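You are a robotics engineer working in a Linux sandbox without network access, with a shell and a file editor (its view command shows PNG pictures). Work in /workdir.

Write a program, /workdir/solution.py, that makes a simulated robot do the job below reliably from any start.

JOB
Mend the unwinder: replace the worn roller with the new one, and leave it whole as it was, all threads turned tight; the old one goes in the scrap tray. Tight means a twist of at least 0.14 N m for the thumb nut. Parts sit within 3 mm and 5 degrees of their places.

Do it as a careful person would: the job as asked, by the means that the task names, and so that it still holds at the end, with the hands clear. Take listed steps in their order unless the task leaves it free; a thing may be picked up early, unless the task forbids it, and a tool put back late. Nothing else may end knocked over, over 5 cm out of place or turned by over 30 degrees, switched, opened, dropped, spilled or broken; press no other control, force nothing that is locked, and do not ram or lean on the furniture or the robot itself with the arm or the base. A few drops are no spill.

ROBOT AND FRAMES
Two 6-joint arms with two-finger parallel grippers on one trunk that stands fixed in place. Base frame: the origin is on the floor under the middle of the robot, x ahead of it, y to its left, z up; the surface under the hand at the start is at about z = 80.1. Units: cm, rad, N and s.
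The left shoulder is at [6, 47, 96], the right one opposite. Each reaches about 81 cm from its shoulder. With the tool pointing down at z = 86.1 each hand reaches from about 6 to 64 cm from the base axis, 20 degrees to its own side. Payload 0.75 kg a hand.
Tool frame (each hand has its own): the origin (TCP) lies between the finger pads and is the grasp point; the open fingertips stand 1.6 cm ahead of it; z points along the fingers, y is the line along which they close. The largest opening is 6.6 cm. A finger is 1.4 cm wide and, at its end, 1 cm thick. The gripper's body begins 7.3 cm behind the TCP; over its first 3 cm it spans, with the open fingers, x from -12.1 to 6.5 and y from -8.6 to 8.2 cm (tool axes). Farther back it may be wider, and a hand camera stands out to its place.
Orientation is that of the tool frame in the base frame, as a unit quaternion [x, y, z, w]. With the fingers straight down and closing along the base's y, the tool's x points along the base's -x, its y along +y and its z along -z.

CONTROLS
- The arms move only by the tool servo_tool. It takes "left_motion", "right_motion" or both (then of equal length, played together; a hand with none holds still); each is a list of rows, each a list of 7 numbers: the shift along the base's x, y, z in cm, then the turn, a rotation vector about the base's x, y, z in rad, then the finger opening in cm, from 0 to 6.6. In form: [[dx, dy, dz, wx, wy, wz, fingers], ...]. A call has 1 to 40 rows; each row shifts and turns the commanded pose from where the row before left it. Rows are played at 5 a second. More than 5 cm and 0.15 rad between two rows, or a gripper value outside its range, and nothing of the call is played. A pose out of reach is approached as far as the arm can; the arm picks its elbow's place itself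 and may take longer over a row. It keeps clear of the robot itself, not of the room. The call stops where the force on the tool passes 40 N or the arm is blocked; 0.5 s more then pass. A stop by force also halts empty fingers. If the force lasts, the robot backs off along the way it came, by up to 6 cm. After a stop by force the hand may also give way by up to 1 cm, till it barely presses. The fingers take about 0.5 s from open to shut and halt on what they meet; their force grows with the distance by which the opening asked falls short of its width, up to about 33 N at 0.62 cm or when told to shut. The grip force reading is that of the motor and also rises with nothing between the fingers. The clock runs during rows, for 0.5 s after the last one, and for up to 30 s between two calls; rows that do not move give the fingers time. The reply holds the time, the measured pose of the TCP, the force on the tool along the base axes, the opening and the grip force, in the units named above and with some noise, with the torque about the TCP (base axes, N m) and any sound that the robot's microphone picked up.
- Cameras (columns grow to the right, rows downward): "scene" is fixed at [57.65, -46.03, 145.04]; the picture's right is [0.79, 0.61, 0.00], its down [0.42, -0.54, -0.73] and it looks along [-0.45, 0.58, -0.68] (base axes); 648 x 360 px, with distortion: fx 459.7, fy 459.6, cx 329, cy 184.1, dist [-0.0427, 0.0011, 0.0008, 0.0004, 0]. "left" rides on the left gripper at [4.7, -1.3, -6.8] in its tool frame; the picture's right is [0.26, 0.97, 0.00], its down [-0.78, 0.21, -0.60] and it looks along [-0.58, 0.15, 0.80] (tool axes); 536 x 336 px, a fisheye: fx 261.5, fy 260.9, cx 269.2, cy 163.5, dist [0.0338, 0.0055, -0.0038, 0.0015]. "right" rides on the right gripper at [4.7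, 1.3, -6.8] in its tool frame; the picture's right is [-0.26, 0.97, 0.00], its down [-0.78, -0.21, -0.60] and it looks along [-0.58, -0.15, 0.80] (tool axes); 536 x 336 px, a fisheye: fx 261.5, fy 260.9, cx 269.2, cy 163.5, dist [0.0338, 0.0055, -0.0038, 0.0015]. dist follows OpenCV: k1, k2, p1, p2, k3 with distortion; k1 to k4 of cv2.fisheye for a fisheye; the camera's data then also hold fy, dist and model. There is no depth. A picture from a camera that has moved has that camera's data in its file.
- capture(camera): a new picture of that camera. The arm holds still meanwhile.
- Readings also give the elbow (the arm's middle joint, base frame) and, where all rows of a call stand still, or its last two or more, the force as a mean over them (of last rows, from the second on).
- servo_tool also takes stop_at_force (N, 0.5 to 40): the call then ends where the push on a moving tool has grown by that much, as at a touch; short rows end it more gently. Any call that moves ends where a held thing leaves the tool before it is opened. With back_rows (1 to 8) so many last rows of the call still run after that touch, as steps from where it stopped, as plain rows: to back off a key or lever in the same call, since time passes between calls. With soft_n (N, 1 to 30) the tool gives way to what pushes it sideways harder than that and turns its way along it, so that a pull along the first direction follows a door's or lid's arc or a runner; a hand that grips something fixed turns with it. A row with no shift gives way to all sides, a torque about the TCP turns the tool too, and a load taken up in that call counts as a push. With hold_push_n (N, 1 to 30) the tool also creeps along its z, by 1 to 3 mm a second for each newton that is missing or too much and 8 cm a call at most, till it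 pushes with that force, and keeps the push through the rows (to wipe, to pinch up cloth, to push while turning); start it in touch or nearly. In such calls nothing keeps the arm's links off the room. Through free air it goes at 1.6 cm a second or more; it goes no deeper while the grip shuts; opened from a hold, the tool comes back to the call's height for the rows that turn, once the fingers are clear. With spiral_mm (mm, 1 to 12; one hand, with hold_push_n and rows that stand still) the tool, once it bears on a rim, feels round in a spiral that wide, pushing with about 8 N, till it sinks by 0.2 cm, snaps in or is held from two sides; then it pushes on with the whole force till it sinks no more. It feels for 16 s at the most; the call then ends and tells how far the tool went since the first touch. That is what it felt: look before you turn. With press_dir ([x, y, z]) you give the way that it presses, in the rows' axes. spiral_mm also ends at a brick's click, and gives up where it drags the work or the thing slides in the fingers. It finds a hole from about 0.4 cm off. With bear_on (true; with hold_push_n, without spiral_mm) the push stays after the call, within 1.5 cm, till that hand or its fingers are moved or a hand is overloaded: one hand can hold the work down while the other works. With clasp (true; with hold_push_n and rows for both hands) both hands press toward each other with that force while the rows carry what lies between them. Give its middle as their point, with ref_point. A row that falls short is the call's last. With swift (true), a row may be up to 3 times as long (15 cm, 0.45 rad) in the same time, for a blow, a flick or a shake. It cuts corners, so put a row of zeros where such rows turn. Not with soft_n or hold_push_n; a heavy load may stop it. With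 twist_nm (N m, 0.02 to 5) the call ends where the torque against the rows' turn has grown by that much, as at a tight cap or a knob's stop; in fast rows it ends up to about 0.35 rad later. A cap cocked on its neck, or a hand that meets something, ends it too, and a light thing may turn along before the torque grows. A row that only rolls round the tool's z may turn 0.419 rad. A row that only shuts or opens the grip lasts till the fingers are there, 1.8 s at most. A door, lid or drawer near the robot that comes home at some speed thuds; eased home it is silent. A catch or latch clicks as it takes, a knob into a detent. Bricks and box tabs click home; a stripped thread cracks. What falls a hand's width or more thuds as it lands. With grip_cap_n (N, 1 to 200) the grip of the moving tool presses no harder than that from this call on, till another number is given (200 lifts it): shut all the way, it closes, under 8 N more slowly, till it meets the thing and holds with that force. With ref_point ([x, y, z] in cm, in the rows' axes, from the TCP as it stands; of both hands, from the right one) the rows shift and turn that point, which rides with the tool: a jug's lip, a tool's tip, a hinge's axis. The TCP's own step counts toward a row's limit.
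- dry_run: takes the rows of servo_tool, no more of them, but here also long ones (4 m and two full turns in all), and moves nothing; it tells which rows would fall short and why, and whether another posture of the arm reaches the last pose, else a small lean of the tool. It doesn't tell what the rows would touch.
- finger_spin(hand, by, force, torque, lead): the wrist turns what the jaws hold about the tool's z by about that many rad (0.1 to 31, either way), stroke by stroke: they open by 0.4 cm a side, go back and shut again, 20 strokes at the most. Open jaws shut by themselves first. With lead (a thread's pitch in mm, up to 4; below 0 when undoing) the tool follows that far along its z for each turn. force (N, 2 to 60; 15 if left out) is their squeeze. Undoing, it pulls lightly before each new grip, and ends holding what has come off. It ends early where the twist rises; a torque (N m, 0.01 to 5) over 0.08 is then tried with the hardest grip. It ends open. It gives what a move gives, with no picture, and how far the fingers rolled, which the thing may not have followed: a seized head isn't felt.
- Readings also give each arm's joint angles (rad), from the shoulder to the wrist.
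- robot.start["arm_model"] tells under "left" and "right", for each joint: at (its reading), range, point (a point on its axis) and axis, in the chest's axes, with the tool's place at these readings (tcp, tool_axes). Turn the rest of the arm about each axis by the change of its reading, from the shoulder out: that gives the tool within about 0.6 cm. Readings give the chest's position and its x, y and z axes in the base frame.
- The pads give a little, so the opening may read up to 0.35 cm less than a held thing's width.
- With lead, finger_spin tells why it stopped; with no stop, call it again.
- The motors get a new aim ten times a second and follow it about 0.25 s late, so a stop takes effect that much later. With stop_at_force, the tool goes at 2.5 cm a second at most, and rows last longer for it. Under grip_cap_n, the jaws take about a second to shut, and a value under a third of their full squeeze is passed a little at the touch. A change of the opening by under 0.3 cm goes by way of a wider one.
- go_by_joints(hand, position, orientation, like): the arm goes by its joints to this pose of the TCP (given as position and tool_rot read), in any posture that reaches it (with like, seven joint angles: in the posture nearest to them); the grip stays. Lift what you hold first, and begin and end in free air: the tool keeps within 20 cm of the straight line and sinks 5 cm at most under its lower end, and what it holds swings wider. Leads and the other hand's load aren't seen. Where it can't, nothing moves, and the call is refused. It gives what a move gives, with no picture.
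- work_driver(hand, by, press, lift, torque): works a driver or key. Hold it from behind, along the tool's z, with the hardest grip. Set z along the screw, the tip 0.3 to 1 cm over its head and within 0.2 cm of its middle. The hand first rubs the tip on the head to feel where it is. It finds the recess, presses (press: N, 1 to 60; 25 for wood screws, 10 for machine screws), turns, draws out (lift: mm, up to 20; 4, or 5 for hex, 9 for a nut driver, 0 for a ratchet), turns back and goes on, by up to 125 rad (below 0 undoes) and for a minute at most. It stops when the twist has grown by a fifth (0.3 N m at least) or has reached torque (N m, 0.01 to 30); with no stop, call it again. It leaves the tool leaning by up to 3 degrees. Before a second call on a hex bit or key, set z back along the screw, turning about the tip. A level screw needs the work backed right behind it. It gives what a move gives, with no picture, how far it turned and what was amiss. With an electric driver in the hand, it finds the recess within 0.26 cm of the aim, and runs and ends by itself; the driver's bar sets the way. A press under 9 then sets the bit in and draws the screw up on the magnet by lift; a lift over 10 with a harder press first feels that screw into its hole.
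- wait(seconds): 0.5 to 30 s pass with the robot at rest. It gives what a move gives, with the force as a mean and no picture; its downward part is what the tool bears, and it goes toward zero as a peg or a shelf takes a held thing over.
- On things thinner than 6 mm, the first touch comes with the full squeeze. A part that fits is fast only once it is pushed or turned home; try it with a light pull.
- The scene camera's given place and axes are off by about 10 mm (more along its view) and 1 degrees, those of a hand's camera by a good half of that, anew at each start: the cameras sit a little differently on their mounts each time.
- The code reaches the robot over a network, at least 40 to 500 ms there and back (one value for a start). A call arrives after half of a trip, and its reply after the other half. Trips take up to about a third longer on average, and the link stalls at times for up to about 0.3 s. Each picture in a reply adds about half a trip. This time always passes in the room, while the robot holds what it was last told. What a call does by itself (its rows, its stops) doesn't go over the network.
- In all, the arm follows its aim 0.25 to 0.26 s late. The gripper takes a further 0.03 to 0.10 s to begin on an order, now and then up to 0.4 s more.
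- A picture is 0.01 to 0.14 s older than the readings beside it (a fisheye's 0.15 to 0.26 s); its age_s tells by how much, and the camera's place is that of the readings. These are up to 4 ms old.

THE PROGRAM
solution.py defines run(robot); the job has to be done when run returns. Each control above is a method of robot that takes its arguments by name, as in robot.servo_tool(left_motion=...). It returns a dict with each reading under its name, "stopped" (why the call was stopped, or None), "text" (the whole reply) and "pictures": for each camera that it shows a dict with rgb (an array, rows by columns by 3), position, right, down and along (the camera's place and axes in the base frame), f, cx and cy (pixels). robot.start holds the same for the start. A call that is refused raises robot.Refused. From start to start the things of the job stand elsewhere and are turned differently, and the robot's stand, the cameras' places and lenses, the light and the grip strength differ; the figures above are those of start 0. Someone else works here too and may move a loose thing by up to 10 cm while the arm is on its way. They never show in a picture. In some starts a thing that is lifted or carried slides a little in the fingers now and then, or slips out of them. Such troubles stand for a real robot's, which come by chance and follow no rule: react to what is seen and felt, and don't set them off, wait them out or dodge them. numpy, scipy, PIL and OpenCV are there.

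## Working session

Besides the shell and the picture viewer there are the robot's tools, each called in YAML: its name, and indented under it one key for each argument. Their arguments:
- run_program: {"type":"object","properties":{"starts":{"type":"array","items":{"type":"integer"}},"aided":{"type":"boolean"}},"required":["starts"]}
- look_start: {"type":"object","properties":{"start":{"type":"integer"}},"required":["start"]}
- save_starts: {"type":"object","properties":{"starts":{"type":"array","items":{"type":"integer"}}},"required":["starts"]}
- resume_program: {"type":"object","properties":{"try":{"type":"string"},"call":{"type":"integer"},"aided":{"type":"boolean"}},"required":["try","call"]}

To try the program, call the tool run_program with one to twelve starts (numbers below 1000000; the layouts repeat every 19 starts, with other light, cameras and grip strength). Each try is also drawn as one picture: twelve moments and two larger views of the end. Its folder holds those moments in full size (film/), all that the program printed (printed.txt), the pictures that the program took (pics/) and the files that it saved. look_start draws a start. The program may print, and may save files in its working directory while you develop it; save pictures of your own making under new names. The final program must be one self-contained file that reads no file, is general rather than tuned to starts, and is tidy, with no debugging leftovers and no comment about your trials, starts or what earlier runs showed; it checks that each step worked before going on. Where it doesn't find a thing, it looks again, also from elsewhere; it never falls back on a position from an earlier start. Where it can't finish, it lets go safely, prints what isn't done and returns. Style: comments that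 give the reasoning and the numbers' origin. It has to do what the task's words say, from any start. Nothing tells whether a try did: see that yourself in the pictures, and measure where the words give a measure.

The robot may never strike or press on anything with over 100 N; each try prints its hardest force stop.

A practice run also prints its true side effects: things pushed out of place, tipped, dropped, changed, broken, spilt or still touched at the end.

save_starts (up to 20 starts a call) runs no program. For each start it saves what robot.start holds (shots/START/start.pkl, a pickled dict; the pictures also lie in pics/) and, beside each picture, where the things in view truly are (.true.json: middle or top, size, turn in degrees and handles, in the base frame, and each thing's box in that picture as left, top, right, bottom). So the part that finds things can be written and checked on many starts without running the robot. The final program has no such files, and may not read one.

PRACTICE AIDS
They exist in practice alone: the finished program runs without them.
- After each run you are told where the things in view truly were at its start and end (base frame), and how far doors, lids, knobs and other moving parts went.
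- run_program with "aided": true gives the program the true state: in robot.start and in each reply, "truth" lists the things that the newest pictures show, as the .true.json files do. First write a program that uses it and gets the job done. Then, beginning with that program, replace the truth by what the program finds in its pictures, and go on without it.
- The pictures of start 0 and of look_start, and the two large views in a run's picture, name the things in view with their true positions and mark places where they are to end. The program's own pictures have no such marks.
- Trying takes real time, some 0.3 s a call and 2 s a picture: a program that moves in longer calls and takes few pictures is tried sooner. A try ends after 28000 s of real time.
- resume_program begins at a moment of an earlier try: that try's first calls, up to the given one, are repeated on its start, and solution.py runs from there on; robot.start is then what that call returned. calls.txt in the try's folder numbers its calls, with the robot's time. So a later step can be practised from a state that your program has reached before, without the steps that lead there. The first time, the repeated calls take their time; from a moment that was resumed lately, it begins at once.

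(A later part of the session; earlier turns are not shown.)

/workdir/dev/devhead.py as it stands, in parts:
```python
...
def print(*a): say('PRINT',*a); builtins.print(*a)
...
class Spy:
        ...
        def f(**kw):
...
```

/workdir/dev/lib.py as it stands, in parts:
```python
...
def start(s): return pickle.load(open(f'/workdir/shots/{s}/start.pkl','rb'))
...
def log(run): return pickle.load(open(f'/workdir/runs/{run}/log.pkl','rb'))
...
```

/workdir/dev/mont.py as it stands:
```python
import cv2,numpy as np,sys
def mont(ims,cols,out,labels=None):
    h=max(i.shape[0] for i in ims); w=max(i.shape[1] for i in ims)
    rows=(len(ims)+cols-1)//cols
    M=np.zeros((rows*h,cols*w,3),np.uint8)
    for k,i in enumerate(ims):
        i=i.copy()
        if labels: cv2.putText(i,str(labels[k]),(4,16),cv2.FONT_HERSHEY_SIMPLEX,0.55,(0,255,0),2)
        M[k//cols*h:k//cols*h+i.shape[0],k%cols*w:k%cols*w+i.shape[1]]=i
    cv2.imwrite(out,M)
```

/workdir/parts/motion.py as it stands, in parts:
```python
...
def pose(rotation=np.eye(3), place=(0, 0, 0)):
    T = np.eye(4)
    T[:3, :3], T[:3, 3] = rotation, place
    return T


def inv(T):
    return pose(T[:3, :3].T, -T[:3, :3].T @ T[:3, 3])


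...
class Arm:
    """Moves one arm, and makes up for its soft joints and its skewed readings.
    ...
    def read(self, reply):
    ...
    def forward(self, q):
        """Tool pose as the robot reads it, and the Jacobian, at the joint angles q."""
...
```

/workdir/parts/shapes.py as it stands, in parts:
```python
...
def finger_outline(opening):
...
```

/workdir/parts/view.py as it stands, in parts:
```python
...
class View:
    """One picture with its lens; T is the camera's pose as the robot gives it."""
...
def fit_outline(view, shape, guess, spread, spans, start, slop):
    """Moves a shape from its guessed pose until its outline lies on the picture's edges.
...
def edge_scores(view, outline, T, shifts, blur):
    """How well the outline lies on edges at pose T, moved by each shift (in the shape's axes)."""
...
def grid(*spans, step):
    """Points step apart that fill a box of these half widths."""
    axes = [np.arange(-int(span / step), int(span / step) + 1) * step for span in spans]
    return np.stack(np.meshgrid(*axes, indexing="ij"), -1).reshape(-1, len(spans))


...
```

```bash
cd /workdir && sed -n 1,380p parts/task.py
```

```text
# ---------------------------------------------------------------------------
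# A hand: an arm with its camera, and what it holds
# ---------------------------------------------------------------------------

TIPS = 1.6              # cm from the TCP to the fingertips
AJAR = 4.6              # opening on the way to a part: 0.8 cm to spare a side
LOOSE = 3.8             # opening that just frees a part
CLEAR = TABLE + 9.5     # a load that is carried this high clears the stud even if it slides by 2 cm
HOVER = TABLE + 12.6    # the TCP's height on the way: any load is then above CLEAR
LEANS = (-0.5, 0.9)     # beyond these leans the gripper's body comes down on the bench
STEEP = 0.4             # at more lean than this a load over the spindle hides too much of the unwinder
HIGH = TABLE + 30.0     # from here a hand's camera sees all the things of the job at once
BODY = np.insert(grid(9.3, 8.4, step=1.0) + [-2.8, -0.2], 2, -7.3, axis=1)      # the front of the gripper's body


class Hand(Arm):
    def __init__(self, robot, side):
        super().__init__(robot, side)
        view = View(robot.start["pictures"][side])
        self.mount = inv(view.T) @ self.T       # the tool in the camera's frame
        self.given_mount, self.mounts = self.mount, []
        self.unwinder = None                    # its pose in this hand's own reckoning
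        self.levelled = False                   # whether a look at it has shown the hand's tilt
        self.held, self.grasp = None, None      # the part in the fingers, and its pose in the tool's frame
        self.parked = False
        self.fit_mount(view)

    # Seeing

    def fit_mount(self, view):
        """The camera sits up to 1 cm off its given place; the open fingers in its picture tell where."""
        outline = finger_outline(self.opening)
        shifts = grid(*[0.3 if self.mounts else 1.5] * 3, step=0.15)
        start = self.mount @ pose(place=shifts[edge_scores(view, outline, self.mount, shifts, 3.0).argmax()])
        fit = fit_outline(view, lambda eye: finger_outline(self.opening), self.given_mount,
                          [0.5, 0.5, 0.5, 0.007, 0.007, 0.007], (8, 5, 3, 2, 1.5), start, 0.9)
        if fit.match > 0.6:
            self.mounts.append(difference(self.given_mount, fit.T))
            self.mount = stepped(self.given_mount, np.median(self.mounts, axis=0))

    def look(self):
        """A new picture, placed by this hand's reckoning, with the fingers and their load masked."""
        view = View(self.robot.capture(camera=self.side)["pictures"][self.side])
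        if not self.held and self.opening > 4 and len(self.mounts) < 7:
            self.fit_mount(view)
        view.T = self.T @ inv(self.mount)
        share = np.linspace(0, 1, 12)[:, None]
        for near, far, inner, outer in finger_corners(self.opening):
            # Both long edges, drawn on beyond the picture's border.
            outside = view.project(apply(self.mount, near + 1.9 * share * (outer - near)))
            inside = view.project(apply(self.mount, far + 1.3 * share * (inner - far)))
            beyond = outside[-1] + 30 * (outside[-1] - outside[-3])
            view.hide(np.r_[outside, [beyond, [beyond[0], 900], [inside[-1, 0], 900]], inside[::-1]])
        if self.held:
            self.fit_load(view)
            view.hide(self.held.in_picture(view, self.load))
        return view

    def fit_load(self, view):
        """Finds how the part sits in the fingers.  It can slide along them and pivot between them."""
        self.check_load()
        part, fits = self.held, []
        pads = pose(place=(0.4, 0, 1.0))
        pivoted = [self.T @ pads @ pose(rot([0, angle, 0])) @ inv(pads) @ self.grasp @ pose(place=-0.3 * part.bite * UP)
                   for angle in np.arange(-0.9, 0.91, 0.1)]
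        # Ever wider searches; the wider one is, the better its match has to be to count.
        for guesses, box, spread, least in (([self.load], (0, 0, 0), IN_HAND, 0.5),
                                            ([self.load], (0.5, 0.1, 0.5), IN_HAND, 0.5),
                                            (pivoted, (0.7, 0, 0.8 * part.bite), SLIPPED, 0.65)):
            fit = locate(view, part.outline, guesses, box, spread, 0.03, tries=4)
            if fit.match > least:
                fits.append(fit)
            if fit.match > 0.8:
                break
        if fits:
            self.grasp = inv(self.T) @ max(fits, key=lambda fit: fit.match).T

    def sight(self):
        """Looks at the unwinder.  It stands level on the bench, so it also tells the hand's true tilt and height."""
        view, fit = self.look(), None
        searches = [lambda: best_fit([locate(view, unwinder_outline, [self.unwinder], (0.6, 0.6, 0), KNOWN)], 0.6, 20),
                    lambda: best_fit([locate(view, unwinder_outline, [self.unwinder], (4, 4, 0), ROUGH)], 0.6, 45),
                    lambda: find_unwinder(view, ROUGH)]
        # A true fit matches 0.65 in flat light, but so may a skewed one: a wider search has to do clearly better.
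        for search in searches[not self.levelled:]:
            found = search()
            if found and (not fit or found.match > fit.match + 0.1):
                fit = found
            if fit and fit.match > 0.8:
                break
        # The readings are up to 6 degrees and 1 cm off; a fit that asks for twice that is a false one.
        if not fit or fit.T[2, 2] < np.cos(0.2) or abs(fit.T[2, 3] - TABLE) > 3:
            self.levelled = False
            raise Unseen("the %s hand doesn't see the unwinder" % self.side)
        seen = inv(self.T) @ fit.T
        self.correct(seen[:3, 2], TABLE + inv(seen)[2, 3])
        self.unwinder, self.levelled = on_bench(self.T @ seen), True
        view.T = self.T @ inv(self.mount)
        return view

    def spindle(self, height):
        """The point on the spindle's axis this far above the bench."""
        return self.unwinder[:3, 3] + height * UP

    def on_spindle(self, view, part, low, high):
        """The height of the part's top if the picture shows it on the spindle between low and high, else None."""
        # Across the line of sight it may have some play; along it, a shift can't be told from a change of height.
        top = self.spindle((low + high) / 2)
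        guess = standing(*top, heading(top - view.T[:3, 3]))
        fit = locate(view, part.outline, [guess], (0, 0, (high - low) / 2), [0.02, 0.1, 0.5, 0.01, 0.01, 0.01], 0.03)
        return fit.T[2, 3] - TABLE if fit.match > 0.48 else None

    def nut_height(self, view):
        return self.on_spindle(view, NUT, NUT_TIGHT - 0.3, NUT_LOOSE + 0.3)

    def seated(self, view, roller):
        return (self.on_spindle(view, roller, ROLLER_SEATED - 0.2, ROLLER_SEATED + 0.2) is not None
                and right_colour(view, roller, standing(*self.spindle(ROLLER_SEATED))))

    # Choosing poses

    def outward(self, place):
        return unit((place - self.shoulder) * [1, 1, 0])

    def over(self, place, lean=0.0, swing=0.0):
        """The tool pose with the TCP at place, facing away from the shoulder or swung from there."""
        return tool_pose(place, heading(self.outward(place)) + swing, lean)

    def least_lean(self, *places, stretch=58.5):
        """The smallest lean with which the hand reaches all places without its arm getting straight."""
        for lean in np.arange(0, 1.0, 0.02):
            if all(self.stretch(self.over(place, lean)) <= stretch for place in places):
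                return lean
        return 1.0

    def lean_for(self, part, *feet):
        """The lean that takes a part, upright, between these places and over all that is in between."""
        above = part.height - part.bite + TIPS
        low = [foot + above * UP for foot in feet]
        high = [np.r_[foot[:2], CLEAR + above] for foot in feet]
        return max(self.least_lean(*low), self.least_lean(*high, stretch=59.4))

    def round_part(self, part, T, lean, swing=0.0):
        """The tool pose whose pads lie on the part at pose T, from its top down by its bite.

        One that lies on its side is taken facing along its axis, and as low as the nut."""
        foot, gauge = part.foot(T), part
        if not is_upright(T):
            gauge, swing = NUT, heading(T[:3, 2]) - heading(self.outward(foot))
        pads = self.over(foot + (gauge.height - gauge.bite / 2) * UP, lean, swing)
        return pads @ pose(place=(0, 0, gauge.bite / 2 - TIPS))

    def stance(self, part, T, goal, room):
        """How to take a part: as plainly as leaves room for the fingers and the gripper's body.

        Gives the part's pose (one that lies may be taken from either end), the lean and the swing."""
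        if is_upright(T):
            ways = [(T, swing) for swing in np.arange(-1.5, 1.51, 0.15)]
            least = self.lean_for(part, goal)
        else:
            ways = [(T, 0.0), (T @ pose(rot([np.pi, 0, 0]), -part.height * UP), 0.0)]
            least = 0.0 if part is WORN else -0.3       # leaning back leaves enough lean to stand it up
        offers = []
        for T, swing in ways:
            for lean in np.arange(least, 1.0, 0.02):
                tool = self.round_part(part, T, lean, swing)
                if self.stretch(tool) < 58.5 and self.stretch(shifted(tool, (CLEAR - part.foot(T)[2]) * UP)) < 59.4:
                    fingers = apply(tool, [[0, side * (AJAR / 2 + 0.6), 1.0] for side in (-1, 1)])
                    beside = sample(room, (fingers[:, 1::-1] - CHART[0, 0, ::-1]) / CELL).min()
                    body = apply(tool, BODY)
                    below = np.min(body[:, 2] - surface(self.unwinder, body))
                    turn = abs(wrap(heading(-tool[:3, 0]) - heading(self.outward(tool[:3, 3]))))
                    cost = lean + 0.15 * turn + max(1.1 - beside, 0) + 0.3 * max(1.0 - below, 0)
                    offers.append((cost, (T, lean, swing)))
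                    break
        if not offers:
            raise Trouble("the %s is out of reach" % part.name)
        return min(offers, key=lambda offer: offer[0])[1]

    @property
    def load(self):
        return self.T @ self.grasp

    @property
    def lean(self):
        """The lean at which the load is upright."""
        return np.arctan2(-self.grasp[0, 2], -self.grasp[2, 2]) if self.held else 0.0

    @property
    def foot(self):
        return self.held.foot(self.load)

    def carrying(self, foot, slack=0.0):
        """The tool pose that holds the load over a place: upright, or as nearly as it can within slack (rad)."""
        # A load that was taken lying is held so steeply that it will fall upright, or else as it lay.
        leans = (max(self.lean, LEANS[0]), self.lean - self.held.rights, self.lean - np.pi / 2)
        least = next((lean for lean in leans if lean < LEANS[1]), LEANS[1])
        for lean in np.arange(least, min(least + slack, LEANS[1]) + 0.01, 0.02):
            T = self.over(foot, lean)
            T = shifted(T, foot - self.held.foot(T @ self.grasp))
            if self.stretch(T) < self.REACH - 0.4:
                break
        return T

    def vantage(self, place, z=HOVER):
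        """A pose at the height z from which the camera sees a place on the bench clear of the fingers."""
        # The free part of the picture, as a direction in the tool's axes; past a load it is on the camera's side.
        free = [-0.17, 0.3 * np.sign(self.shoulder[1]), 1] if self.held else [-0.3, 0.1 * np.sign(self.shoulder[1]), 1]
        for lean in np.arange(np.clip(self.lean, 0, STEEP), 1.0, 0.04):
            T = self.over(np.r_[place[:2], z], lean)
            camera, ray = apply(T, inv(self.mount)[:3, 3]), T[:3, :3] @ free
            T = shifted(T, (place - camera - ray * (TABLE - camera[2]) / ray[2]) * [1, 1, 0])
            if self.stretch(T) <= 58.5:
                break
        return T

    def look_at(self, place, z):
        """Goes to the vantage for a place and gives the picture."""
        self.spread(OPEN)
        self.travel(self.vantage(place, z))
        return self.look()

    # Moving and gripping

    def go(self, *goals, **options):
        self.parked = False
        stopped = self.move(*goals, **options)
        if self.held:
            self.check_load()
        if stopped:
            raise Trouble("the %s hand was stopped: %s" % (self.side, stopped))

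    def travel(self, goal):
        """A longer move in free air."""
        self.rest()
        self.go(goal)

    def settle(self, goal, level=0.06, height=0.15):
        """Brings the TCP this near to the goal, as far as the readings tell."""
        miss = difference(self.T, goal)
        if np.linalg.norm(miss[:3]) > 0.7 or np.linalg.norm(miss[3:]) > 0.04:
            self.go(goal, step=1.0)
        for _ in range(8):
            miss = difference(self.T, goal)
            rest_is_good = abs(miss[2]) < height and np.linalg.norm(miss[3:]) < 0.02
            if rest_is_good and np.linalg.norm(miss[:2]) < level:
                break
            self.nudge(goal, rest_is_good)

    def rise(self, z):
        """Straight up until the TCP is at z, or as far as the arm reaches."""
        goal = shifted(self.T, max(z - self.T[2, 3], 0) * UP)
        while self.stretch(goal) > self.REACH and goal[2, 3] > self.T[2, 3]:
            goal = shifted(goal, -0.2 * UP)
        self.go(goal, step=1.0)
        if self.T[2, 3] < goal[2, 3] - 1.0:
            raise Trouble("the %s hand is held back" % self.side)

    def spread(self, opening):
        """Empty fingers go to this opening with the next move."""
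        if not self.held:
            self.fingers = opening

    def set_fingers(self, opening, **options):
        self.send(self.finger_rows(opening), **options)

    def check_grip(self, part):
        """The opening tells whether the fingers have the part; the pads give up to 0.35 cm."""
        if not -0.45 < self.opening - 2 * part.radius < 0.3:
            raise Trouble("the fingers shut to %.1f cm, which isn't the %s" % (self.opening, part.name))

    def check_load(self):
        if self.opening < 2 * self.held.radius - 0.7:
            part, self.held = self.held, None
            raise Trouble("the %s slipped out of the fingers" % part.name)

    def take(self, part, T):
        """Shuts the fingers on the part at pose T."""
        self.set_fingers(0.0, grip_cap_n=200)
        self.check_grip(part)
        # The part's turn about its own axis is of no account, and the fingers centre it.
        axis = unit(self.T[:3, :3].T @ T[:3, 2] * [1, 0, 1])
        self.held = part
        self.grasp = pose(np.column_stack([np.cross([0, 1, 0], axis), [0, 1, 0], axis]),
                          apply(inv(self.T), T[:3, 3]) * [1, 0, 1])
        self.look()

    def lift_load(self, z=CLEAR):
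        self.rise(self.T[2, 3] + z - self.foot[2])

    def twist(self, readings):
        """The mean torque with which the last joint does up a thread; one reading has 0.03 N m of noise."""
        torques = [self.robot.wait(seconds=0.5)[self.side + "_torque"] for _ in range(readings - 1)]
        return -np.mean(torques + [self.reply[self.side + "_torque"]], axis=0) @ self.T[:3, 2]

    def release(self):
        """Stops pressing, lets go, and draws back upward."""
        self.drive([self.q])
        self.held = None
        self.set_fingers(LOOSE)

    def park(self):
        """To the side, where it is out of the other hand's way and the scene camera's."""
        if not self.parked:
            self.spread(OPEN)
            self.go(self.over(np.array([23, 0.7 * self.shoulder[1], 102])), step=3.0)
            self.parked = True


# ---------------------------------------------------------------------------
# The job
# ---------------------------------------------------------------------------

STROKE = 3.4            # rad of roll per grip, half to each side of the middle
TWIST = 0.27            # N m beyond the wrist's own friction: about twice the 0.14 asked for
STROKE_TIPS = 6.55      # height of the fingertips on the nut: it is covered at any height, and the roller is clear


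class Job:
    def __init__(self, robot):
        self.robot = robot
        self.hands = [Hand(robot, side) for side in ("left", "right")]
        self.hand = None                # the one at work; the other is parked
        self.poses = {}                 # of each thing when it was last seen

    def attempt(self, step, tries=6):
        """Each step begins by looking at how things are, so after a mishap it is simply begun again."""
        for left in range(tries, 0, -1):
            try:
                self.clear_hand()
                return step()
            except Trouble as trouble:
                if left == 1:
                    raise
                print("%s; trying again" % trouble)

    def clear_hand(self):
        """Puts down what the hand holds and lifts it clear."""
        hand = self.hand
        if hand and hand.held:
            hand.lift_load()
            self.put_down(self.free_spot([hand]))
        elif hand and hand.T[2, 3] < HOVER - 1.5:
            hand.set_fingers(max(hand.fingers, LOOSE))
            hand.rise(HOVER)

    # Finding things

    def wide_views(self):
        """Pictures of the whole workplace, each taken only when the one before wasn't enough."""
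        for hand in self.hands:
            hand.park()
        yield View(self.robot.capture(camera="scene")["pictures"]["scene"])
        for distance in (52, 38, 64):
            for hand in self.hands:
                if not hand.held and any(other.held for other in self.hands):
                    continue
                middle = self.poses[UNWINDER][:3, 3] if UNWINDER in self.poses else np.r_[CHART.mean((0, 1)), TABLE]
                yield self.switch(hand).look_at(hand.shoulder + distance * hand.outward(middle), HIGH)

    def leads(self, thing, find):
        """Poses at which to look closely for a thing: where it was, then wherever a wide picture shows it."""
        if thing in self.poses:
            yield self.poses[thing]
        for view in self.wide_views():
            fit = find(view)
            if fit:
                yield fit.T

    def switch(self, hand):
        for other in self.hands:
            if other is not hand:
                other.park()
        self.hand = hand
        return hand

    def use(self, hand):
        """Puts this hand to work.  Its first look goes to the unwinder, to learn its own tilt."""
```

```bash
cd /workdir && sed -n 380,740p parts/task.py
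```

```text
        """Puts this hand to work.  Its first look goes to the unwinder, to learn its own tilt."""
        if not self.switch(hand).levelled:
            hand.unwinder = on_bench(self.poses[UNWINDER])
            hand.travel(hand.vantage(apply(hand.unwinder, ROLL / 2), HOVER + 4.5))
            hand.sight()
        return hand

    def choose(self, cost):
        """Puts to work the hand with the least cost, given as a lean; changing hands counts for a little."""
        if self.hand and self.hand.held:
            return self.use(self.hand)
        return self.use(min(self.hands, key=lambda hand: cost(hand) - 0.05 * (hand is self.hand)))

    def spindle(self, height):
        return np.r_[self.poses[UNWINDER][:2, 3], TABLE + height]

    def visit(self, hand=None):
        """Brings a hand over the spindle, by default the one that stands best to it, and gives its picture."""
        for self.poses[UNWINDER] in self.leads(UNWINDER, find_unwinder):
            try:
                if hand:
                    self.use(hand)
                else:
                    self.choose(lambda hand: hand.stretch(hand.over(self.spindle(NUT_LOOSE))) / 40)
                self.hand.spread(AJAR)
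                self.hand.travel(self.hand.vantage(self.hand.spindle(0) + self.hand.outward(self.hand.spindle(0))))
                view = self.hand.sight()
            except Unseen:
                continue
            self.poses[UNWINDER] = self.hand.unwinder
            return view
        raise Trouble("the unwinder wasn't found")

    def spot(self, thing, cost):
        """Finds a thing with the camera of the hand whose cost at its place is least; gives the picture."""
        finders = [find_tray] if thing is SCRAP_TRAY else [
            partial(find, part=thing, unwinder=self.poses[UNWINDER]) for find in (find_standing, find_lying)]
        for find in finders:
            for T in self.leads(thing, find):
                for _ in range(3):      # till it is in the middle of the picture
                    view = self.choose(lambda hand: cost(hand, T[:3, 3])).look_at(T[:3, 3], HOVER + 2)
                    fit = find(view)
                    if not fit:
                        break
                    off, T = np.linalg.norm((fit.T - T)[:2, 3]), fit.T
                    if off < 5:
                        self.poses[thing] = T
                        return view
        raise Trouble("the %s wasn't found" % thing.name)

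    def free_spot(self, hands):
        """A bare place beside the unwinder; the first of these hands that sees a roomy one is put to work."""
        offers = []
        for hand in hands:
            middle = apply(self.use(hand).unwinder, np.r_[PLATE.mean(0), 0])
            view = hand.look_at(middle - 7 * hand.outward(middle), HIGH)
            # At a steep lean the gripper's body is low too.
            boxes = [(self.poses[thing], corners) for thing, corners in ((UNWINDER, PLATE), (SCRAP_TRAY, TRAY))
                     if thing in self.poses and hand.lean > STEEP]
            offers.append(bare_place(view, hand.unwinder, hand.shoulder, boxes))
            if offers[-1][1] >= ROOMY:
                break
        (place, room), hand = max(zip(offers, hands), key=lambda offer: offer[0][1])
        if room < 2.5:
            raise Trouble("there is no bare place on the bench")
        self.use(hand)
        return place

    # Moving parts

    def pick_up(self, part, goal):
        """Takes a loose part; if it stands, then so that it can be carried upright to goal."""
        view = self.spot(part, lambda hand, place: hand.lean_for(part, np.r_[place[:2], TABLE], goal))
        hand, T = self.hand, self.poses[part]
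        T, lean, swing = hand.stance(part, T, goal, room_beside(view, part, T, hand.unwinder))
        hand.spread(AJAR)
        hand.go(hand.round_part(part, shifted(T, (CLEAR - part.foot(T)[2]) * UP), lean, swing))
        for above in (part.bite + 2.0, 0.0):
            hand.settle(hand.round_part(part, shifted(T, above * UP), lean, swing), 0.15, 0.2)
            fit = part.near(hand.look(), T, (0.8, 0.8, 0))
            if fit.match < 0.5:
                raise Trouble("the %s isn't where it was" % part.name)
            T = fit.T
        hand.settle(hand.round_part(part, T, lean, swing), 0.12)
        hand.take(part, T)
        hand.lift_load()

    def fetch(self, part):
        """Takes a part for the spindle.  One that lies, or stands far off, is first stood beside the unwinder."""
        for _ in range(3):
            self.clear_hand()
            self.pick_up(part, self.spindle(STUD_TIP))
            if self.hand.lean < STEEP:
                return
        if self.hand.lean > LEANS[1]:
            raise Trouble("the %s can't be stood up" % part.name)

    def pull_off(self, part, height, goal):
        """Takes a part, whose top is at this height, off the spindle so that it can be carried upright to goal."""
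        hand, seat = self.hand, height - part.height
        self.visit(hand)
        lean = hand.lean_for(part, hand.spindle(seat), goal)
        hand.go(hand.round_part(part, part.on(hand.spindle(CLEAR - TABLE)), lean))
        # The last look is from just above: farther down the fingers hide too much of the unwinder.
        for above in (1.5, 0.3):
            hand.settle(hand.round_part(part, part.on(hand.spindle(seat + part.bite + above)), lean), 0.15, 0.2)
            hand.sight()
        self.poses[part] = part.on(hand.spindle(seat))
        hand.settle(hand.round_part(part, self.poses[part], lean), 0.1)
        hand.take(part, self.poses[part])
        if part is NUT:
            self.try_lift()
        hand.lift_load()

    def try_lift(self):
        """The unwinder is light enough to come along with a nut that still holds, so a small lift comes first."""
        hand = self.hand
        angles, level = hand.q, hand.T[2, 3]
        hand.rise(level + 0.9)
        with suppress(Unseen):
            hand.sight()
            if hand.T[2, 3] > level + 0.4:
                return
        hand.drive([angles])
        hand.release()
        hand.levelled = False
        raise Trouble("the nut still holds on the thread")

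    def hold_over(self, foot):
        """Brings the load to just above the height of the tray's rim over a place, and gives the picture."""
        hand = self.hand
        hand.go(hand.carrying(np.r_[foot[:2], CLEAR], 1.0))
        hand.look()
        hand.go(hand.carrying(np.r_[foot[:2], TABLE + TRAY_RIM + 0.8], 1.0), step=1.0)
        return hand.look()

    def lower(self, foot):
        """Stands the load on the place foot.  Aimed 0.6 cm deeper, the soft arm presses with some 3 N."""
        hand, part = self.hand, self.hand.held
        self.poses[part] = part.on(foot)
        hand.go(hand.carrying(foot + UP, 1.0), step=1.0)
        hand.go(hand.carrying(foot - 0.6 * UP, 1.0), step=0.4)
        if hand.foot[2] > foot[2] + 0.8:
            hand.look()
        if hand.foot[2] > foot[2] + 0.8:
            raise Trouble("something is in the way of the %s" % part.name)
        hand.release()
        hand.rise(HOVER)

    def put_down(self, foot):
        self.hold_over(foot)
        self.lower(foot)

    def put_in_tray(self):
        for _ in range(3):
            self.spot(SCRAP_TRAY, None)
            tray = on_bench(self.poses[SCRAP_TRAY])
            if locate(self.hold_over(tray[:3, 3]), tray_outline, [tray], (0.8, 0.8, 0), KNOWN, 0.2).match > 0.55:
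                return self.lower(apply(tray, TRAY_FLOOR * UP))
            self.hand.lift_load()
        raise Trouble("the scrap tray isn't under the hand")

    def put_on(self, height):
        """Lowers the load over the stud until its top is at this height."""
        hand, part = self.hand, self.hand.held
        seat = height - part.height
        hand.travel(hand.carrying(hand.spindle(CLEAR - TABLE)))
        hand.sight()
        for _ in range(4):
            for _ in range(4):
                hand.settle(hand.carrying(hand.spindle(STUD_TIP + 0.45)))
                hand.sight()
                if np.linalg.norm((apply(hand.load, -part.height * UP) - hand.spindle(0))[:2]) < 0.08:
                    break
            # A load that comes to rest on the tip is slid to the middle under light pressure.
            entered = max(seat, ROLLER_SEATED - 0.6)
            for _ in range(3):
                hand.go(hand.carrying(hand.spindle(entered - 0.4)), step=0.3)
                hand.sight()
                if hand.foot[2] - TABLE < entered + 0.3:
                    break
            else:
                hand.lift_load(TABLE + STUD_TIP + 0.6)
                continue
            if entered > seat:
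                hand.go(hand.carrying(hand.spindle(seat - 0.5)), step=0.5)
            hand.release()
            hand.rise(HOVER)
            return
        raise Trouble("the %s doesn't go onto the spindle" % part.name)

    # Turning the nut

    def line_up(self):
        """Puts the open fingers round the nut, with the tool's axis on the spindle's; gives the nut's height."""
        hand = self.hand
        for _ in range(4):
            height = hand.nut_height(hand.sight())
            if height is None:
                raise Trouble("the nut isn't on the stud")
            place = hand.spindle(STROKE_TIPS + TIPS)
            goal = hand.over(place, hand.least_lean(place, stretch=59.8))
            if hand.T[2, 3] > place[2] + 2.5:
                hand.settle(shifted(goal, 1.8 * UP), 0.15, 0.3)
                continue
            far = np.linalg.norm(difference(hand.T, goal)[:3]) > 0.6
            hand.settle(goal, 0.08)
            if not far:
                break
        return height

    def grip_nut(self, way, grip):
        """Winds the wrist back for a stroke, way being +1 to do the nut up, and shuts the fingers."""
        hand = self.hand
        hand.send(hand.finger_rows(LOOSE) + hand.roll_rows(-way * STROKE / 2 - hand.roll) + hand.finger_rows(LOOSE, 2)
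                  + hand.finger_rows(0.0), grip_cap_n=grip)
        hand.check_grip(NUT)

    def leave_nut(self):
        hand = self.hand
        hand.send(hand.finger_rows(LOOSE) + hand.roll_rows(-hand.roll) + hand.finger_rows(LOOSE, 2))

    def stroke(self, way, grip=200, **options):
        """Turns the nut by one stroke; tells whether the twist ended it."""
        self.grip_nut(way, grip)
        stopped = self.hand.send(self.hand.roll_rows(way * STROKE) + self.hand.finger_rows(0.0, 2), **options)
        self.leave_nut()
        return stopped

    def undo(self):
        """Turns the nut back until it rests on the stud's plain tip; gives its height there."""
        height = self.line_up()
        for _ in range(12):
            self.stroke(-1)
            self.stroke(-1)
            # The pitch is 1 mm, so two strokes raise it by 0.11 cm as long as the thread holds.
            before, height = height, self.line_up()
            if height > NUT_LOOSE - 0.2 and height - before < 0.05:
                return height
        raise Trouble("the nut doesn't come undone")

    def run_down(self):
        """Spins the nut down to its seat with a light grip, which can't hurt a thread that has begun askew."""
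        height = self.line_up()
        for _ in range(14):
            if height < NUT_TIGHT + 0.06:
                return
            stopped = any(self.stroke(+1, 10, twist_nm=0.1) for _ in range(2))
            height = self.line_up()
            if stopped and height < NUT_TIGHT + 0.15:
                return
            if stopped:
                self.stroke(-1)
        raise Trouble("the nut doesn't run down the thread")

    def tighten(self):
        """Turns the nut on in small steps until it takes TWIST."""
        hand = self.hand
        for _ in range(5):
            hand.send(hand.roll_rows(0.2, 0.05) + hand.finger_rows(LOOSE, 2))
            friction = hand.twist(6)
            self.grip_nut(+1, 200)
            tight = False
            while hand.roll < STROKE / 2 and not tight:
                if hand.send(hand.roll_rows(0.12, 0.05) + hand.finger_rows(0.0, 2)):
                    break
                tight = hand.twist(1) - friction > TWIST and hand.twist(5) - friction > TWIST
            self.leave_nut()
            height = self.line_up()
            if tight and height < NUT_TIGHT + 0.12:
                return
        raise Trouble("the nut doesn't get tight")

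    # The steps

    def nut_off(self):
        view = self.visit()
        if NUT in self.poses and self.hand.nut_height(view) is None:
            return
        height = self.undo()
        self.clear_hand()
        place = self.free_spot(sorted(self.hands, key=lambda hand: hand is not self.hand))
        self.pull_off(NUT, height, place)
        self.put_down(place)

    def worn_to_tray(self):
        def cost(hand, tray):
            return hand.lean_for(WORN, self.spindle(ROLLER_SEATED - WORN.height), np.r_[tray[:2], TABLE])

        for _ in range(3):
            view = self.spot(SCRAP_TRAY, cost)
            tray = on_bench(self.poses[SCRAP_TRAY])
            if WORN in self.poses and tray_filled(view, tray):
                return
            if WORN not in self.poses or self.hand.seated(self.visit(self.hand), WORN):
                self.pull_off(WORN, ROLLER_SEATED, tray[:3, 3])
            else:
                self.pick_up(WORN, tray[:3, 3])
            self.put_in_tray()
        raise Trouble("the worn roller isn't in the tray")

    def new_on(self):
        for _ in range(3):
            view = self.visit(self.hand)
            if self.hand.seated(view, NEW):
                return
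            self.fetch(NEW)
            self.put_on(ROLLER_SEATED)
        raise Trouble("the new roller isn't seated")

    def nut_on(self):
        view = self.visit(self.hand)
        if self.hand.nut_height(view) is None:
            self.fetch(NUT)
            self.put_on(NUT_LOOSE)
        self.visit()
        self.run_down()
        self.tighten()

    def inspect(self):
        """A last look with the fingers clear: the nut is home on the new roller, and the worn one is in the tray."""
        view = self.visit(self.hand)
        height = self.hand.nut_height(view)
        if height is None or height > NUT_TIGHT + 0.2:
            raise Trouble("the nut isn't home")
        if not right_colour(view, NEW, standing(*self.hand.spindle(ROLLER_SEATED))):
            raise Trouble("the new roller doesn't show under the nut")
        self.worn_to_tray()

    def retire(self):
        """Leaves the hands empty and clear.  A load with no better place is lowered where it is."""
        hand = self.hand
        with suppress(Trouble):
            self.clear_hand()
        if hand and hand.held:
            with suppress(Trouble):
                hand.go(shifted(hand.T, (TABLE - hand.foot[2]) * UP), step=0.4, stop_at_force=15)
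            hand.release()
        with suppress(Trouble):
            self.clear_hand()
            for hand in self.hands:
                hand.park()


def run(robot):
    job = Job(robot)
    steps = [(job.nut_off, "taking the thumb nut off"), (job.worn_to_tray, "putting the worn roller in the scrap tray"),
             (job.new_on, "fitting the new roller"), (job.nut_on, "doing the thumb nut up tight"),
             (job.inspect, "the last check")]
    try:
        while steps:
            job.attempt(steps[0][0])
            steps.pop(0)
        print("Done: the new roller is on, the nut is tight and the worn roller is in the tray.")
    except (Trouble, robot.Refused) as trouble:
        print("Giving up, as %s. Not done: %s." % (trouble, "; ".join(words for _, words in steps)))
    job.retire()
```

```bash
cd /workdir && cat dev/devhead.py dev/exp.py dev/t18.py dev/lib.py; cat dev/o.sh dev/g.sh dev/see.py
```

```text
# ======================= dev harness =======================
import pickle, time, functools, traceback, builtins
np.set_printoptions(precision=2,suppress=True,linewidth=220)
LOG=[]; OUT=open('out.txt','w'); STATE={'truth':{},'n':0,'t':0,'depth':0}
def say(*a): builtins.print(' '*STATE['depth']+' '.join(str(x) for x in a),file=OUT,flush=True)
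def print(*a): say('PRINT',*a); builtins.print(*a)
def truth(name): return STATE['truth'].get(name)
def note(r):
    for t in r.get('truth',[]):
        if 'centre' in t:
            o=STATE['truth'].get(t['name']); job=STATE.get('job'); held=job and job.hand and job.hand.held
            if o and np.linalg.norm(np.subtract(o['centre'],t['centre']))>1.0 and not (held and held.name in t['name']): say('   ** moved',t['name'],o['centre'],'->',t['centre'],'tilt',t.get('tilt'),'call',STATE['n'])
            STATE['truth'][t['name']]=t
class Spy:
    def __init__(s,r): s.r=r; s.start=r.start; s.Refused=r.Refused; note(r.start)
    def __getattr__(s,k):
        def f(**kw):
            if k=='servo_tool' and STATE.get('drop'): maybe_drop(kw)
            try: r=getattr(s.r,k)(**kw)
            except s.Refused as e: say('   !! refused',k,str(e)[:150]); raise
            STATE['n']+=1; STATE['last']=r; STATE['t']=r.get('t',STATE['t']); note(r)
            if r.get('stopped'): say('   !! call',STATE['n'],'stopped:',r['stopped'][:150])
            for l in r.get('text','').split('\n'):
                if 'sound' in l.lower() or 'heard' in l.lower(): say('   !! call',STATE['n'],l[:150])
            if k=='capture' and kw['camera']=='scene': LOG.append(dict(n=STATE['n'],pic=r['pictures']['scene'],side='scene',truth=dict(STATE['truth'])))
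            return r
        return f
def maybe_drop(kw):
    job=STATE['job']; h=job.hand; d=STATE['drop'][0]
    if not h or not h.held or h.held.name!=d[0]: return
    rows=kw.get(h.side+'_motion')
    if not rows or len(rows)<9: return
    if d[1]>0: d[1]-=1; return
    i=int(1+d[2]*(len(rows)-6))
    for r in rows[i:i+3]: r[6]=3.6
    say('   !! DROP',d,'row',i,'of',len(rows)); STATE['drop'].pop(0)
def tr(name):
    t=truth(name); return t and (t['centre'],t['yaw'],t['tilt'])
def wrap_method(cls,name,before=None,after=None):
    f=getattr(cls,name)
    def g(self,*a,**k):
        if before: before(self,*a,**k)
        STATE['depth']+=bool(before)
        try: r=f(self,*a,**k)
        finally: STATE['depth']-=bool(before)
        if after: after(self,r,*a,**k)
        return r
    setattr(cls,name,g)
def _look(self,v):
    LOG.append(dict(n=STATE['n'],pic=STATE['last']['pictures'][self.side],side=self.side,T=self.T,q=self.q,opening=self.opening,mount=self.mount,held=self.held and self.held.name,grasp=self.grasp,unw=self.unwinder,truth=dict(STATE['truth']),hidden=v.hidden))
    if self.held: say('look',len(LOG)-1,'grasp',self.grasp[:3,3],'lean',round(self.lean,3),'fit',STATE['fit'],'true',tr('thumb nut' if self.held is NUT else self.held.name))
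wrap_method(Hand,'look',after=_look)
_locate=locate
def locate(*a,**k):
    f=_locate(*a,**k); STATE['fit']=(round(f.match,2),f.count); return f
def _sight(h,v):
    s=''
    if h.held: s=f'foot {apply(h.load,-h.held.height*UP)-h.spindle(0)}'
    say('sight',len(LOG)-1,'n',STATE['n'],h.side[0],STATE['fit'],h.unwinder[:2,3],'tilt',np.degrees(h.tilt[:2]).round(1),'lift',round(h.lift,2),'tcp',h.T[:3,3]-h.spindle(0),'st',round(h.stretch(h.T),1),s)
wrap_method(Hand,'sight',after=_sight)
wrap_method(Hand,'on_spindle',after=lambda h,r,v,p,*a: say(' on_spindle',p.name,r and round(r,2),STATE['fit'],tr('thumb nut' if p is NUT else p.name)))
wrap_method(Hand,'check_grip',after=lambda h,r,p: p is NUT and abs(h.roll)>1 or say('grip',p.name,h.opening))
_settle=Hand.settle
def settle(h,goal,*a,**k):
    n=STATE['n']; _settle(h,goal,*a,**k); m=difference(h.T,goal)
    if STATE['n']-n>8: say('settle calls',STATE['n']-n,'miss',m[:3],np.degrees(m[3:]))
Hand.settle=settle
def short(x):
    return x.name if isinstance(x,(Part,Thing)) else x.side if isinstance(x,Hand) else '' if callable(x) or isinstance(x,list) else x
for name in [n for n in vars(Job) if callable(vars(Job)[n]) and n not in ('__init__','attempt','use','stroke','line_up','switch','choose','spindle','leads','wide_views','grip_nut','leave_nut','clear_hand')]:
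    wrap_method(Job,name,before=lambda j,*a,name=name,**k: say('>',name,*[short(x) for x in a],'n',STATE['n'],'t',STATE['t']))
wrap_method(Job,'__init__',after=lambda j,r,*a: STATE.update(job=j))
def tname(p): return 'thumb nut' if p is NUT else p.name
wrap_method(Job,'spot',after=lambda j,r,p,c: say(' spotted',len(LOG)-1,j.hand.side[0],j.poses[p][:3,3],tr(tname(p))))
wrap_method(Job,'free_spot',after=lambda j,r,h: say(' free',len(LOG)-1,j.hand.side[0],r-j.hand.spindle(0)))
def wrap_fn(name,after):
    f=globals()[name]
    def g(*a,**k):
        r=f(*a,**k); after(r,*a,**k); return r
    globals()[name]=g
wrap_fn('bare_place',lambda r,*a: say(' bare',len(LOG)-1,r))
wrap_fn('tray_filled',lambda r,*a: say(' filled',len(LOG)-1,r))
wrap_method(Hand,'stance',after=lambda h,r,p,*a: say(' stance',h.side[0],p.name,'lean',round(r[1],2),'swing',round(r[2],2),'up',is_upright(r[0]),'axis',round(np.degrees(heading(r[0][:3,2])))))
wrap_method(Job,'hold_over',after=lambda j,r,f: say(' over',f))
wrap_method(Job,'lower',before=lambda j,f: say('lastfit',STATE['fit']))
wrap_method(Hand,'twist',after=lambda h,r,n: n>1 and say(' twist',round(r,3),'roll',round(h.roll,2),tr('thumb nut')))
_stroke=Job.stroke
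def stroke(j,*a,**k):
    STATE['stroke']=True
    try: return _stroke(j,*a,**k)
    finally: STATE['stroke']=False
Job.stroke=stroke
def dump(): pickle.dump(LOG,open('log.pkl','wb'))
_run=run
def run(robot):
    try: main(Spy(robot))
    except Exception: say(traceback.format_exc())
    say('END',STATE['n'],STATE['t'],{k:tr(k) for k in ('thumb nut','new roller','worn roller','scrap tray','unwinder')})
    dump()
main=_run

def main(robot):
    job=Job(robot); rng=np.random.default_rng(int(abs(robot.start['left_position'][0]*1e4+robot.start['right_position'][1]*100)))
    def survey(part):
        STATE['drop']=None
        job.clear_hand(); robot.wait(seconds=3)
        next(job.wide_views())
        t=truth(tname(part)); c=np.array(t['centre']); h=job.hand
        say('RESULT',part.name,'rel',c-job.spindle(0),'tilt',t['tilt'],'yaw',t['yaw'],'scene',len(LOG)-1)
        for h in job.hands:
            try:
                if h.lean_for(part,np.r_[c[:2],TABLE])<0.6 and c[2]>79:
                    job.use(h); h.look_at(c,HIGH-4); h.look_at(c,HOVER+2); say('SURVEY',part.name,len(LOG)-2,len(LOG)-1,tr(tname(part)))
            except Trouble as e: say('survey',e)
    def trial(part,f,first=0):
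        STATE['drop']=[[part.name,first+int(rng.integers(0,2)),rng.random()]]
        try: f()
        except Trouble as e: say('PRINT',e)
        survey(part)
    trial(NUT,job.nut_off,1)
    if truth('thumb nut')['centre'][2]>86: job.nut_off()
    def worn():
        job.spot(SCRAP_TRAY,lambda hand,tray: hand.lean_for(WORN, job.spindle(2), np.r_[tray[:2], TABLE])); job.pull_off(WORN,ROLLER_SEATED,job.poses[SCRAP_TRAY][:3,3]); job.put_in_tray()
    trial(WORN,worn)
    if truth('worn roller')['centre'][2]>83.8 and job.hand.seated(job.visit(),WORN): worn()
    def new(): job.pick_up(NEW, job.spindle(STUD_TIP)); job.put_on(ROLLER_SEATED)
    trial(NEW,new)
exec(open('/workdir/dev/lib.py').read())
def fitm(e,box,step=0.15):
    v=View(e['pic']); given=inv(v.T)@e['Tread']
    o=finger_outline(e['opening']); sh=grid(*[box]*3,step=step); sc=edge_scores(v,o,given,sh,3.0); st=given@pose(place=sh[sc.argmax()])
    return given,fit_outline(v,lambda eye: finger_outline(e['opening']),given,[0.5,0.5,0.5,.007,.007,.007],(8,5,3,2,1.5),st,0.9),sc.max()
class Rb: pass
r=Rb(); r.start=start(0); H={s:Arm(r,s) for s in ('left','right')}
for d in sorted(glob.glob('runs/02[123]_*')):
    L=log(d.split('/')[-1]); out=[]
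    for side in ('left','right'):
        E=[e for e in L if e['side']==side and not e['held'] and e['opening']>4]
        if not E: continue
        for e in E: e['Tread']=H[side].forward(e['q'])[0]
        F=[fitm(e,1.5) for e in E[:2]]; g=F[0][0]
        used=(inv(g)@E[-1]['mount'])[:3,3]; first=(inv(g)@E[0]['mount'])[:3,3]
        out.append(f"{side[0]} used {used} off {np.linalg.norm(first-used):.2f} refit {[ (round(np.linalg.norm((inv(g)@f.T)[:3,3]-used),2).item(),round(f.match,2)) for _,f,_ in F]}")
    print(d[5:],*out,flush=True)
import sys,pickle,glob,json,os,time
sys.path.insert(0,'/workdir/dev')
from mont import mont
PARTS=['motion','view','shapes','task']
for n in PARTS:
    f=f'/workdir/parts/{n}.py'
    if os.path.exists(f): exec(compile(open(f).read(),f,'exec'))
np.set_printoptions(precision=2,suppress=True,linewidth=200)
def img(view,S=1,g=0.8): return cv2.resize((np.clip(view.rgb*0.85,0,1)**g*255).astype(np.uint8)[:,:,::-1],None,fx=S,fy=S,interpolation=cv2.INTER_CUBIC)
def dots(im,uv,S=1,col=(0,255,0),r=1):
    for p in uv:
        if np.isfinite(p).all() and abs(p).max()<5000: cv2.circle(im,tuple(np.round(((p+0.5)*S-0.5)*16).astype(int)),int(r*16),col,-1,cv2.LINE_AA,4)
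def start(s): return pickle.load(open(f'/workdir/shots/{s}/start.pkl','rb'))
def things(s):
    T={}
    for c in ['scene','left','right']:
        for t in json.load(open(f'/workdir/shots/{s}/pics/000_{c}.true.json'))['things']:
            if 'centre' in t: T[t['name']]=t
    return T
def toolT(r,side): return pose(Rotation.from_quat(r[side+'_tool_rot']).as_matrix(),r[side+'_position'])
def truth(r,name):
    for t in r.get('truth',[]):
        if t['name']==name and 'centre' in t: return t
def log(run): return pickle.load(open(f'/workdir/runs/{run}/log.pkl','rb'))
def view_of(e):
    v=View(e['pic'])
    if e['side']!='scene': v.T=e['T']@inv(e['mount']); v.hidden=e['hidden']
    return v
def draw(im,v,shape,T,S=1,col=(0,255,0)):
    C=inv(v.T)@T; o=shape(inv(C)[:3,3]); dots(im,v.project(apply(C,o.points)),S,col)
def find_part(v,p,u): return find_standing(v,p,u) or find_lying(v,p,u)
#!/bin/bash
# o.sh run [grep -v pattern]
sed 's/\([^ ]\)  */\1 /g; s/\[ /[/g; s/ \]/]/g' /workdir/runs/$1/out.txt | grep -Ev "${2:-^$}" | cut -c1-210
#!/bin/bash
# grasp summary
for d in "$@"; do echo -n "${d##*start}"; grep -E 'look [0-9]+ grasp|grip |\*\* moved|PRINT|!!' $d/out.txt | grep -v Done | sed 's/  */ /g; s/\[ /[/g' | awk '/^ *grip/{printf " |%s:", substr($2,1,3); last=""; next} /moved|PRINT|!!/{printf "\n    %s\n", substr($0,1,130); next} {gsub(/[][(),]/," "); z=$6; if(last==""||(z-last>0.2)||(last-z>0.2)||$10<0.6) printf " (z%s l%s m%s)", $6,$8,$10; last=z}'; echo; done
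import sys
exec(open('/workdir/dev/lib.py').read())
run=sys.argv[1]; L=log(run); ims=[]; idx=[int(a) for a in sys.argv[2:]]
for i in idx:
    e=L[i]; v=view_of(e); im=img(v)
    if e['side']!='scene': im[cv2.morphologyEx(v.hidden,cv2.MORPH_GRADIENT,np.ones((2,2)))>0]=(255,128,0)
    ims.append(im)
mont(ims,2 if len(ims)<5 else 3,'/workdir/view/a.png',idx)
```

```bash
cd /workdir && export OMP_NUM_THREADS=1 && ls runs | tail -30 && cat > dev/t19.py <<'E'
exec(open('/workdir/dev/lib.py').read())
def fitm(v,given,opening,box,step,blur,k):
    o=finger_outline(opening); sh=grid(*[box]*3,step=step); sc=edge_scores(v,o,given,sh,blur)
    n=round(len(sh)**(1/3)); S=sc.reshape(n,n,n); pk=np.flatnonzero(S==ndimage.maximum_filter(S,3)); pk=pk[np.argsort(-sc[pk])][:k]
    return [(fit_outline(v,lambda eye: finger_outline(opening),given,[0.5,0.5,0.5,.007,.007,.007],(8,5,3,2,1.5),given@pose(place=sh[i]),0.9),sc[i]) for i in pk]
class Rb: pass
r=Rb(); r.start=start(0); H={s:Arm(r,s) for s in ('left','right')}
for d in ['023_start94']:
    L=log(d)
    for side in ('left','right'):
        E=[e for e in L if e['side']==side and not e['held'] and e['opening']>4]
        for e in E[:6]:
            v=View(e['pic']); given=inv(v.T)@H[side].forward(e['q'])[0]; t=time.time()
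            F=fitm(v,given,e['opening'],3.0,0.2,3.0,4)
            print(side,e['opening'],round(time.time()-t,2),[((inv(given)@f.T)[:3,3],round(f.match,2),f.count,round(s,2)) for f,s in F])
E
python3 dev/t19.py
```

```text
021_start77
021_start78
021_start79
021_start80
021_start81
021_start82
021_start83
021_start86
022_start87
022_start88
022_start89
022_start90
022_start91
022_start92
022_start93
022_start94
022_start95
022_start96
023_start100
023_start101
023_start102
023_start103
023_start104
023_start105
023_start106
023_start107
023_start110
023_start111
023_start90
023_start94
left 6.61 1.31 [(array([ 0.17, -0.19,  0.09]), 0.93, 104, np.float64(0.89)), (array([ 0.17, -0.19,  0.09]), 0.93, 104, np.float64(0.56)), (array([-0.13,  0.07,  0.74]), 0.45, 104, np.float64(0.55)), (array([-0.45,  0.23,  0.38]), 0.26, 104, np.float64(0.51))]
left 4.6 1.0 [(array([ 0.17, -0.16,  0.07]), 0.95, 104, np.float64(0.93)), (array([ 0.03, -0.21,  0.48]), 0.62, 104, np.float64(0.62)), (array([ 0.  , -0.22,  0.54]), 0.64, 104, np.float64(0.6)), (array([ 0.17, -0.16,  0.07]), 0.95, 104, np.float64(0.57))]
left 4.6 1.08 [(array([ 0.18, -0.16,  0.06]), 0.95, 104, np.float64(0.93)), (array([ 0.01, -0.23,  0.55]), 0.64, 104, np.float64(0.62)), (array([ 0.01, -0.23,  0.54]), 0.65, 104, np.float64(0.6)), (array([ 0.18, -0.16,  0.06]), 0.95, 104, np.float64(0.57))]
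left 4.6 1.02 [(array([ 0.17, -0.16,  0.06]), 0.96, 104, np.float64(0.92)), (array([ 0.17, -0.16,  0.06]), 0.96, 104, np.float64(0.54)), (array([-1.85,  0.8 , -0.98]), 0.43, 96, np.float64(0.52)), (array([-1.86,  0.8 , -0.98]), 0.43, 96, np.float64(0.51))]
left 4.6 1.08 [(array([ 0.18, -0.16,  0.1 ]), 0.97, 104, np.float64(0.88)), (array([ 0.18, -0.16,  0.1 ]), 0.97, 104, np.float64(0.82)), (array([ 0.18, -0.16,  0.1 ]), 0.97, 104, np.float64(0.54)), (array([ 0.18, -0.16,  0.1 ]), 0.97, 104, np.float64(0.5))]
left 6.57 1.02 [(array([ 0.16, -0.16,  0.05]), 0.96, 104, np.float64(0.93)), (array([ 0.16, -0.16,  0.05]), 0.96, 104, np.float64(0.59)), (array([ 0.16, -0.16,  0.05]), 0.96, 104, np.float64(0.57)), (array([ 0.16, -0.16,  0.05]), 0.96, 104, np.float64(0.53))]
right 6.61 1.08 [(array([ 1.76,  0.18, -1.07]), 1.0, 102, np.float64(0.94)), (array([ 1.96,  0.6 , -1.91]), 0.75, 99, np.float64(0.67)), (array([ 1.55, -0.23, -0.18]), 0.61, 104, np.float64(0.67)), (array([ 1.54, -0.24, -0.16]), 0.61, 104, np.float64(0.6))]
right 6.61 1.01 [(array([ 1.75,  0.19, -1.09]), 0.85, 103, np.float64(0.86)), (array([1.44, 0.48, 0.13]), 0.57, 104, np.float64(0.6)), (array([1.37, 0.54, 0.4 ]), 0.6, 104, np.float64(0.6)), (array([ 1.58,  0.34, -0.45]), 0.62, 104, np.float64(0.57))]
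right 4.61 0.94 [(array([ 1.76,  0.18, -1.07]), 0.91, 102, np.float64(0.88)), (array([ 1.53,  0.29, -0.18]), 0.61, 104, np.float64(0.63)), (array([ 1.54, -0.14,  0.04]), 0.47, 104, np.float64(0.48)), (array([ 1.14, -0.47,  0.33]), 0.38, 104, np.float64(0.46))]
right 6.58 0.83 [(array([ 1.78,  0.22, -1.12]), 0.87, 102, np.float64(0.88)), (array([ 1.68,  0.04, -0.77]), 0.69, 104, np.float64(0.63)), (array([ 1.46, -0.26, -0.12]), 0.5, 104, np.float64(0.59)), (array([1.31, 0.65, 0.71]), 0.51, 104, np.float64(0.59))]
right 4.56 0.98 [(array([ 1.77,  0.19, -1.16]), 0.86, 102, np.float64(0.81)), (array([1.37, 0.37, 0.33]), 0.54, 104, np.float64(0.65)), (array([1.37, 0.37, 0.32]), 0.54, 104, np.float64(0.6)), (array([ 2.21,  0.03, -2.62]), 0.65, 92, np.float64(0.6))]
right 6.62 0.82 [(array([ 1.79,  0.16, -1.02]), 0.98, 103, np.float64(0.94)), (array([ 1.99,  0.57, -1.87]), 0.74, 99, np.float64(0.66)), (array([ 1.63, -0.17, -0.31]), 0.61, 104, np.float64(0.61)), (array([ 2.18, -0.12, -2.24]), 0.64, 96, np.float64(0.6))]
```

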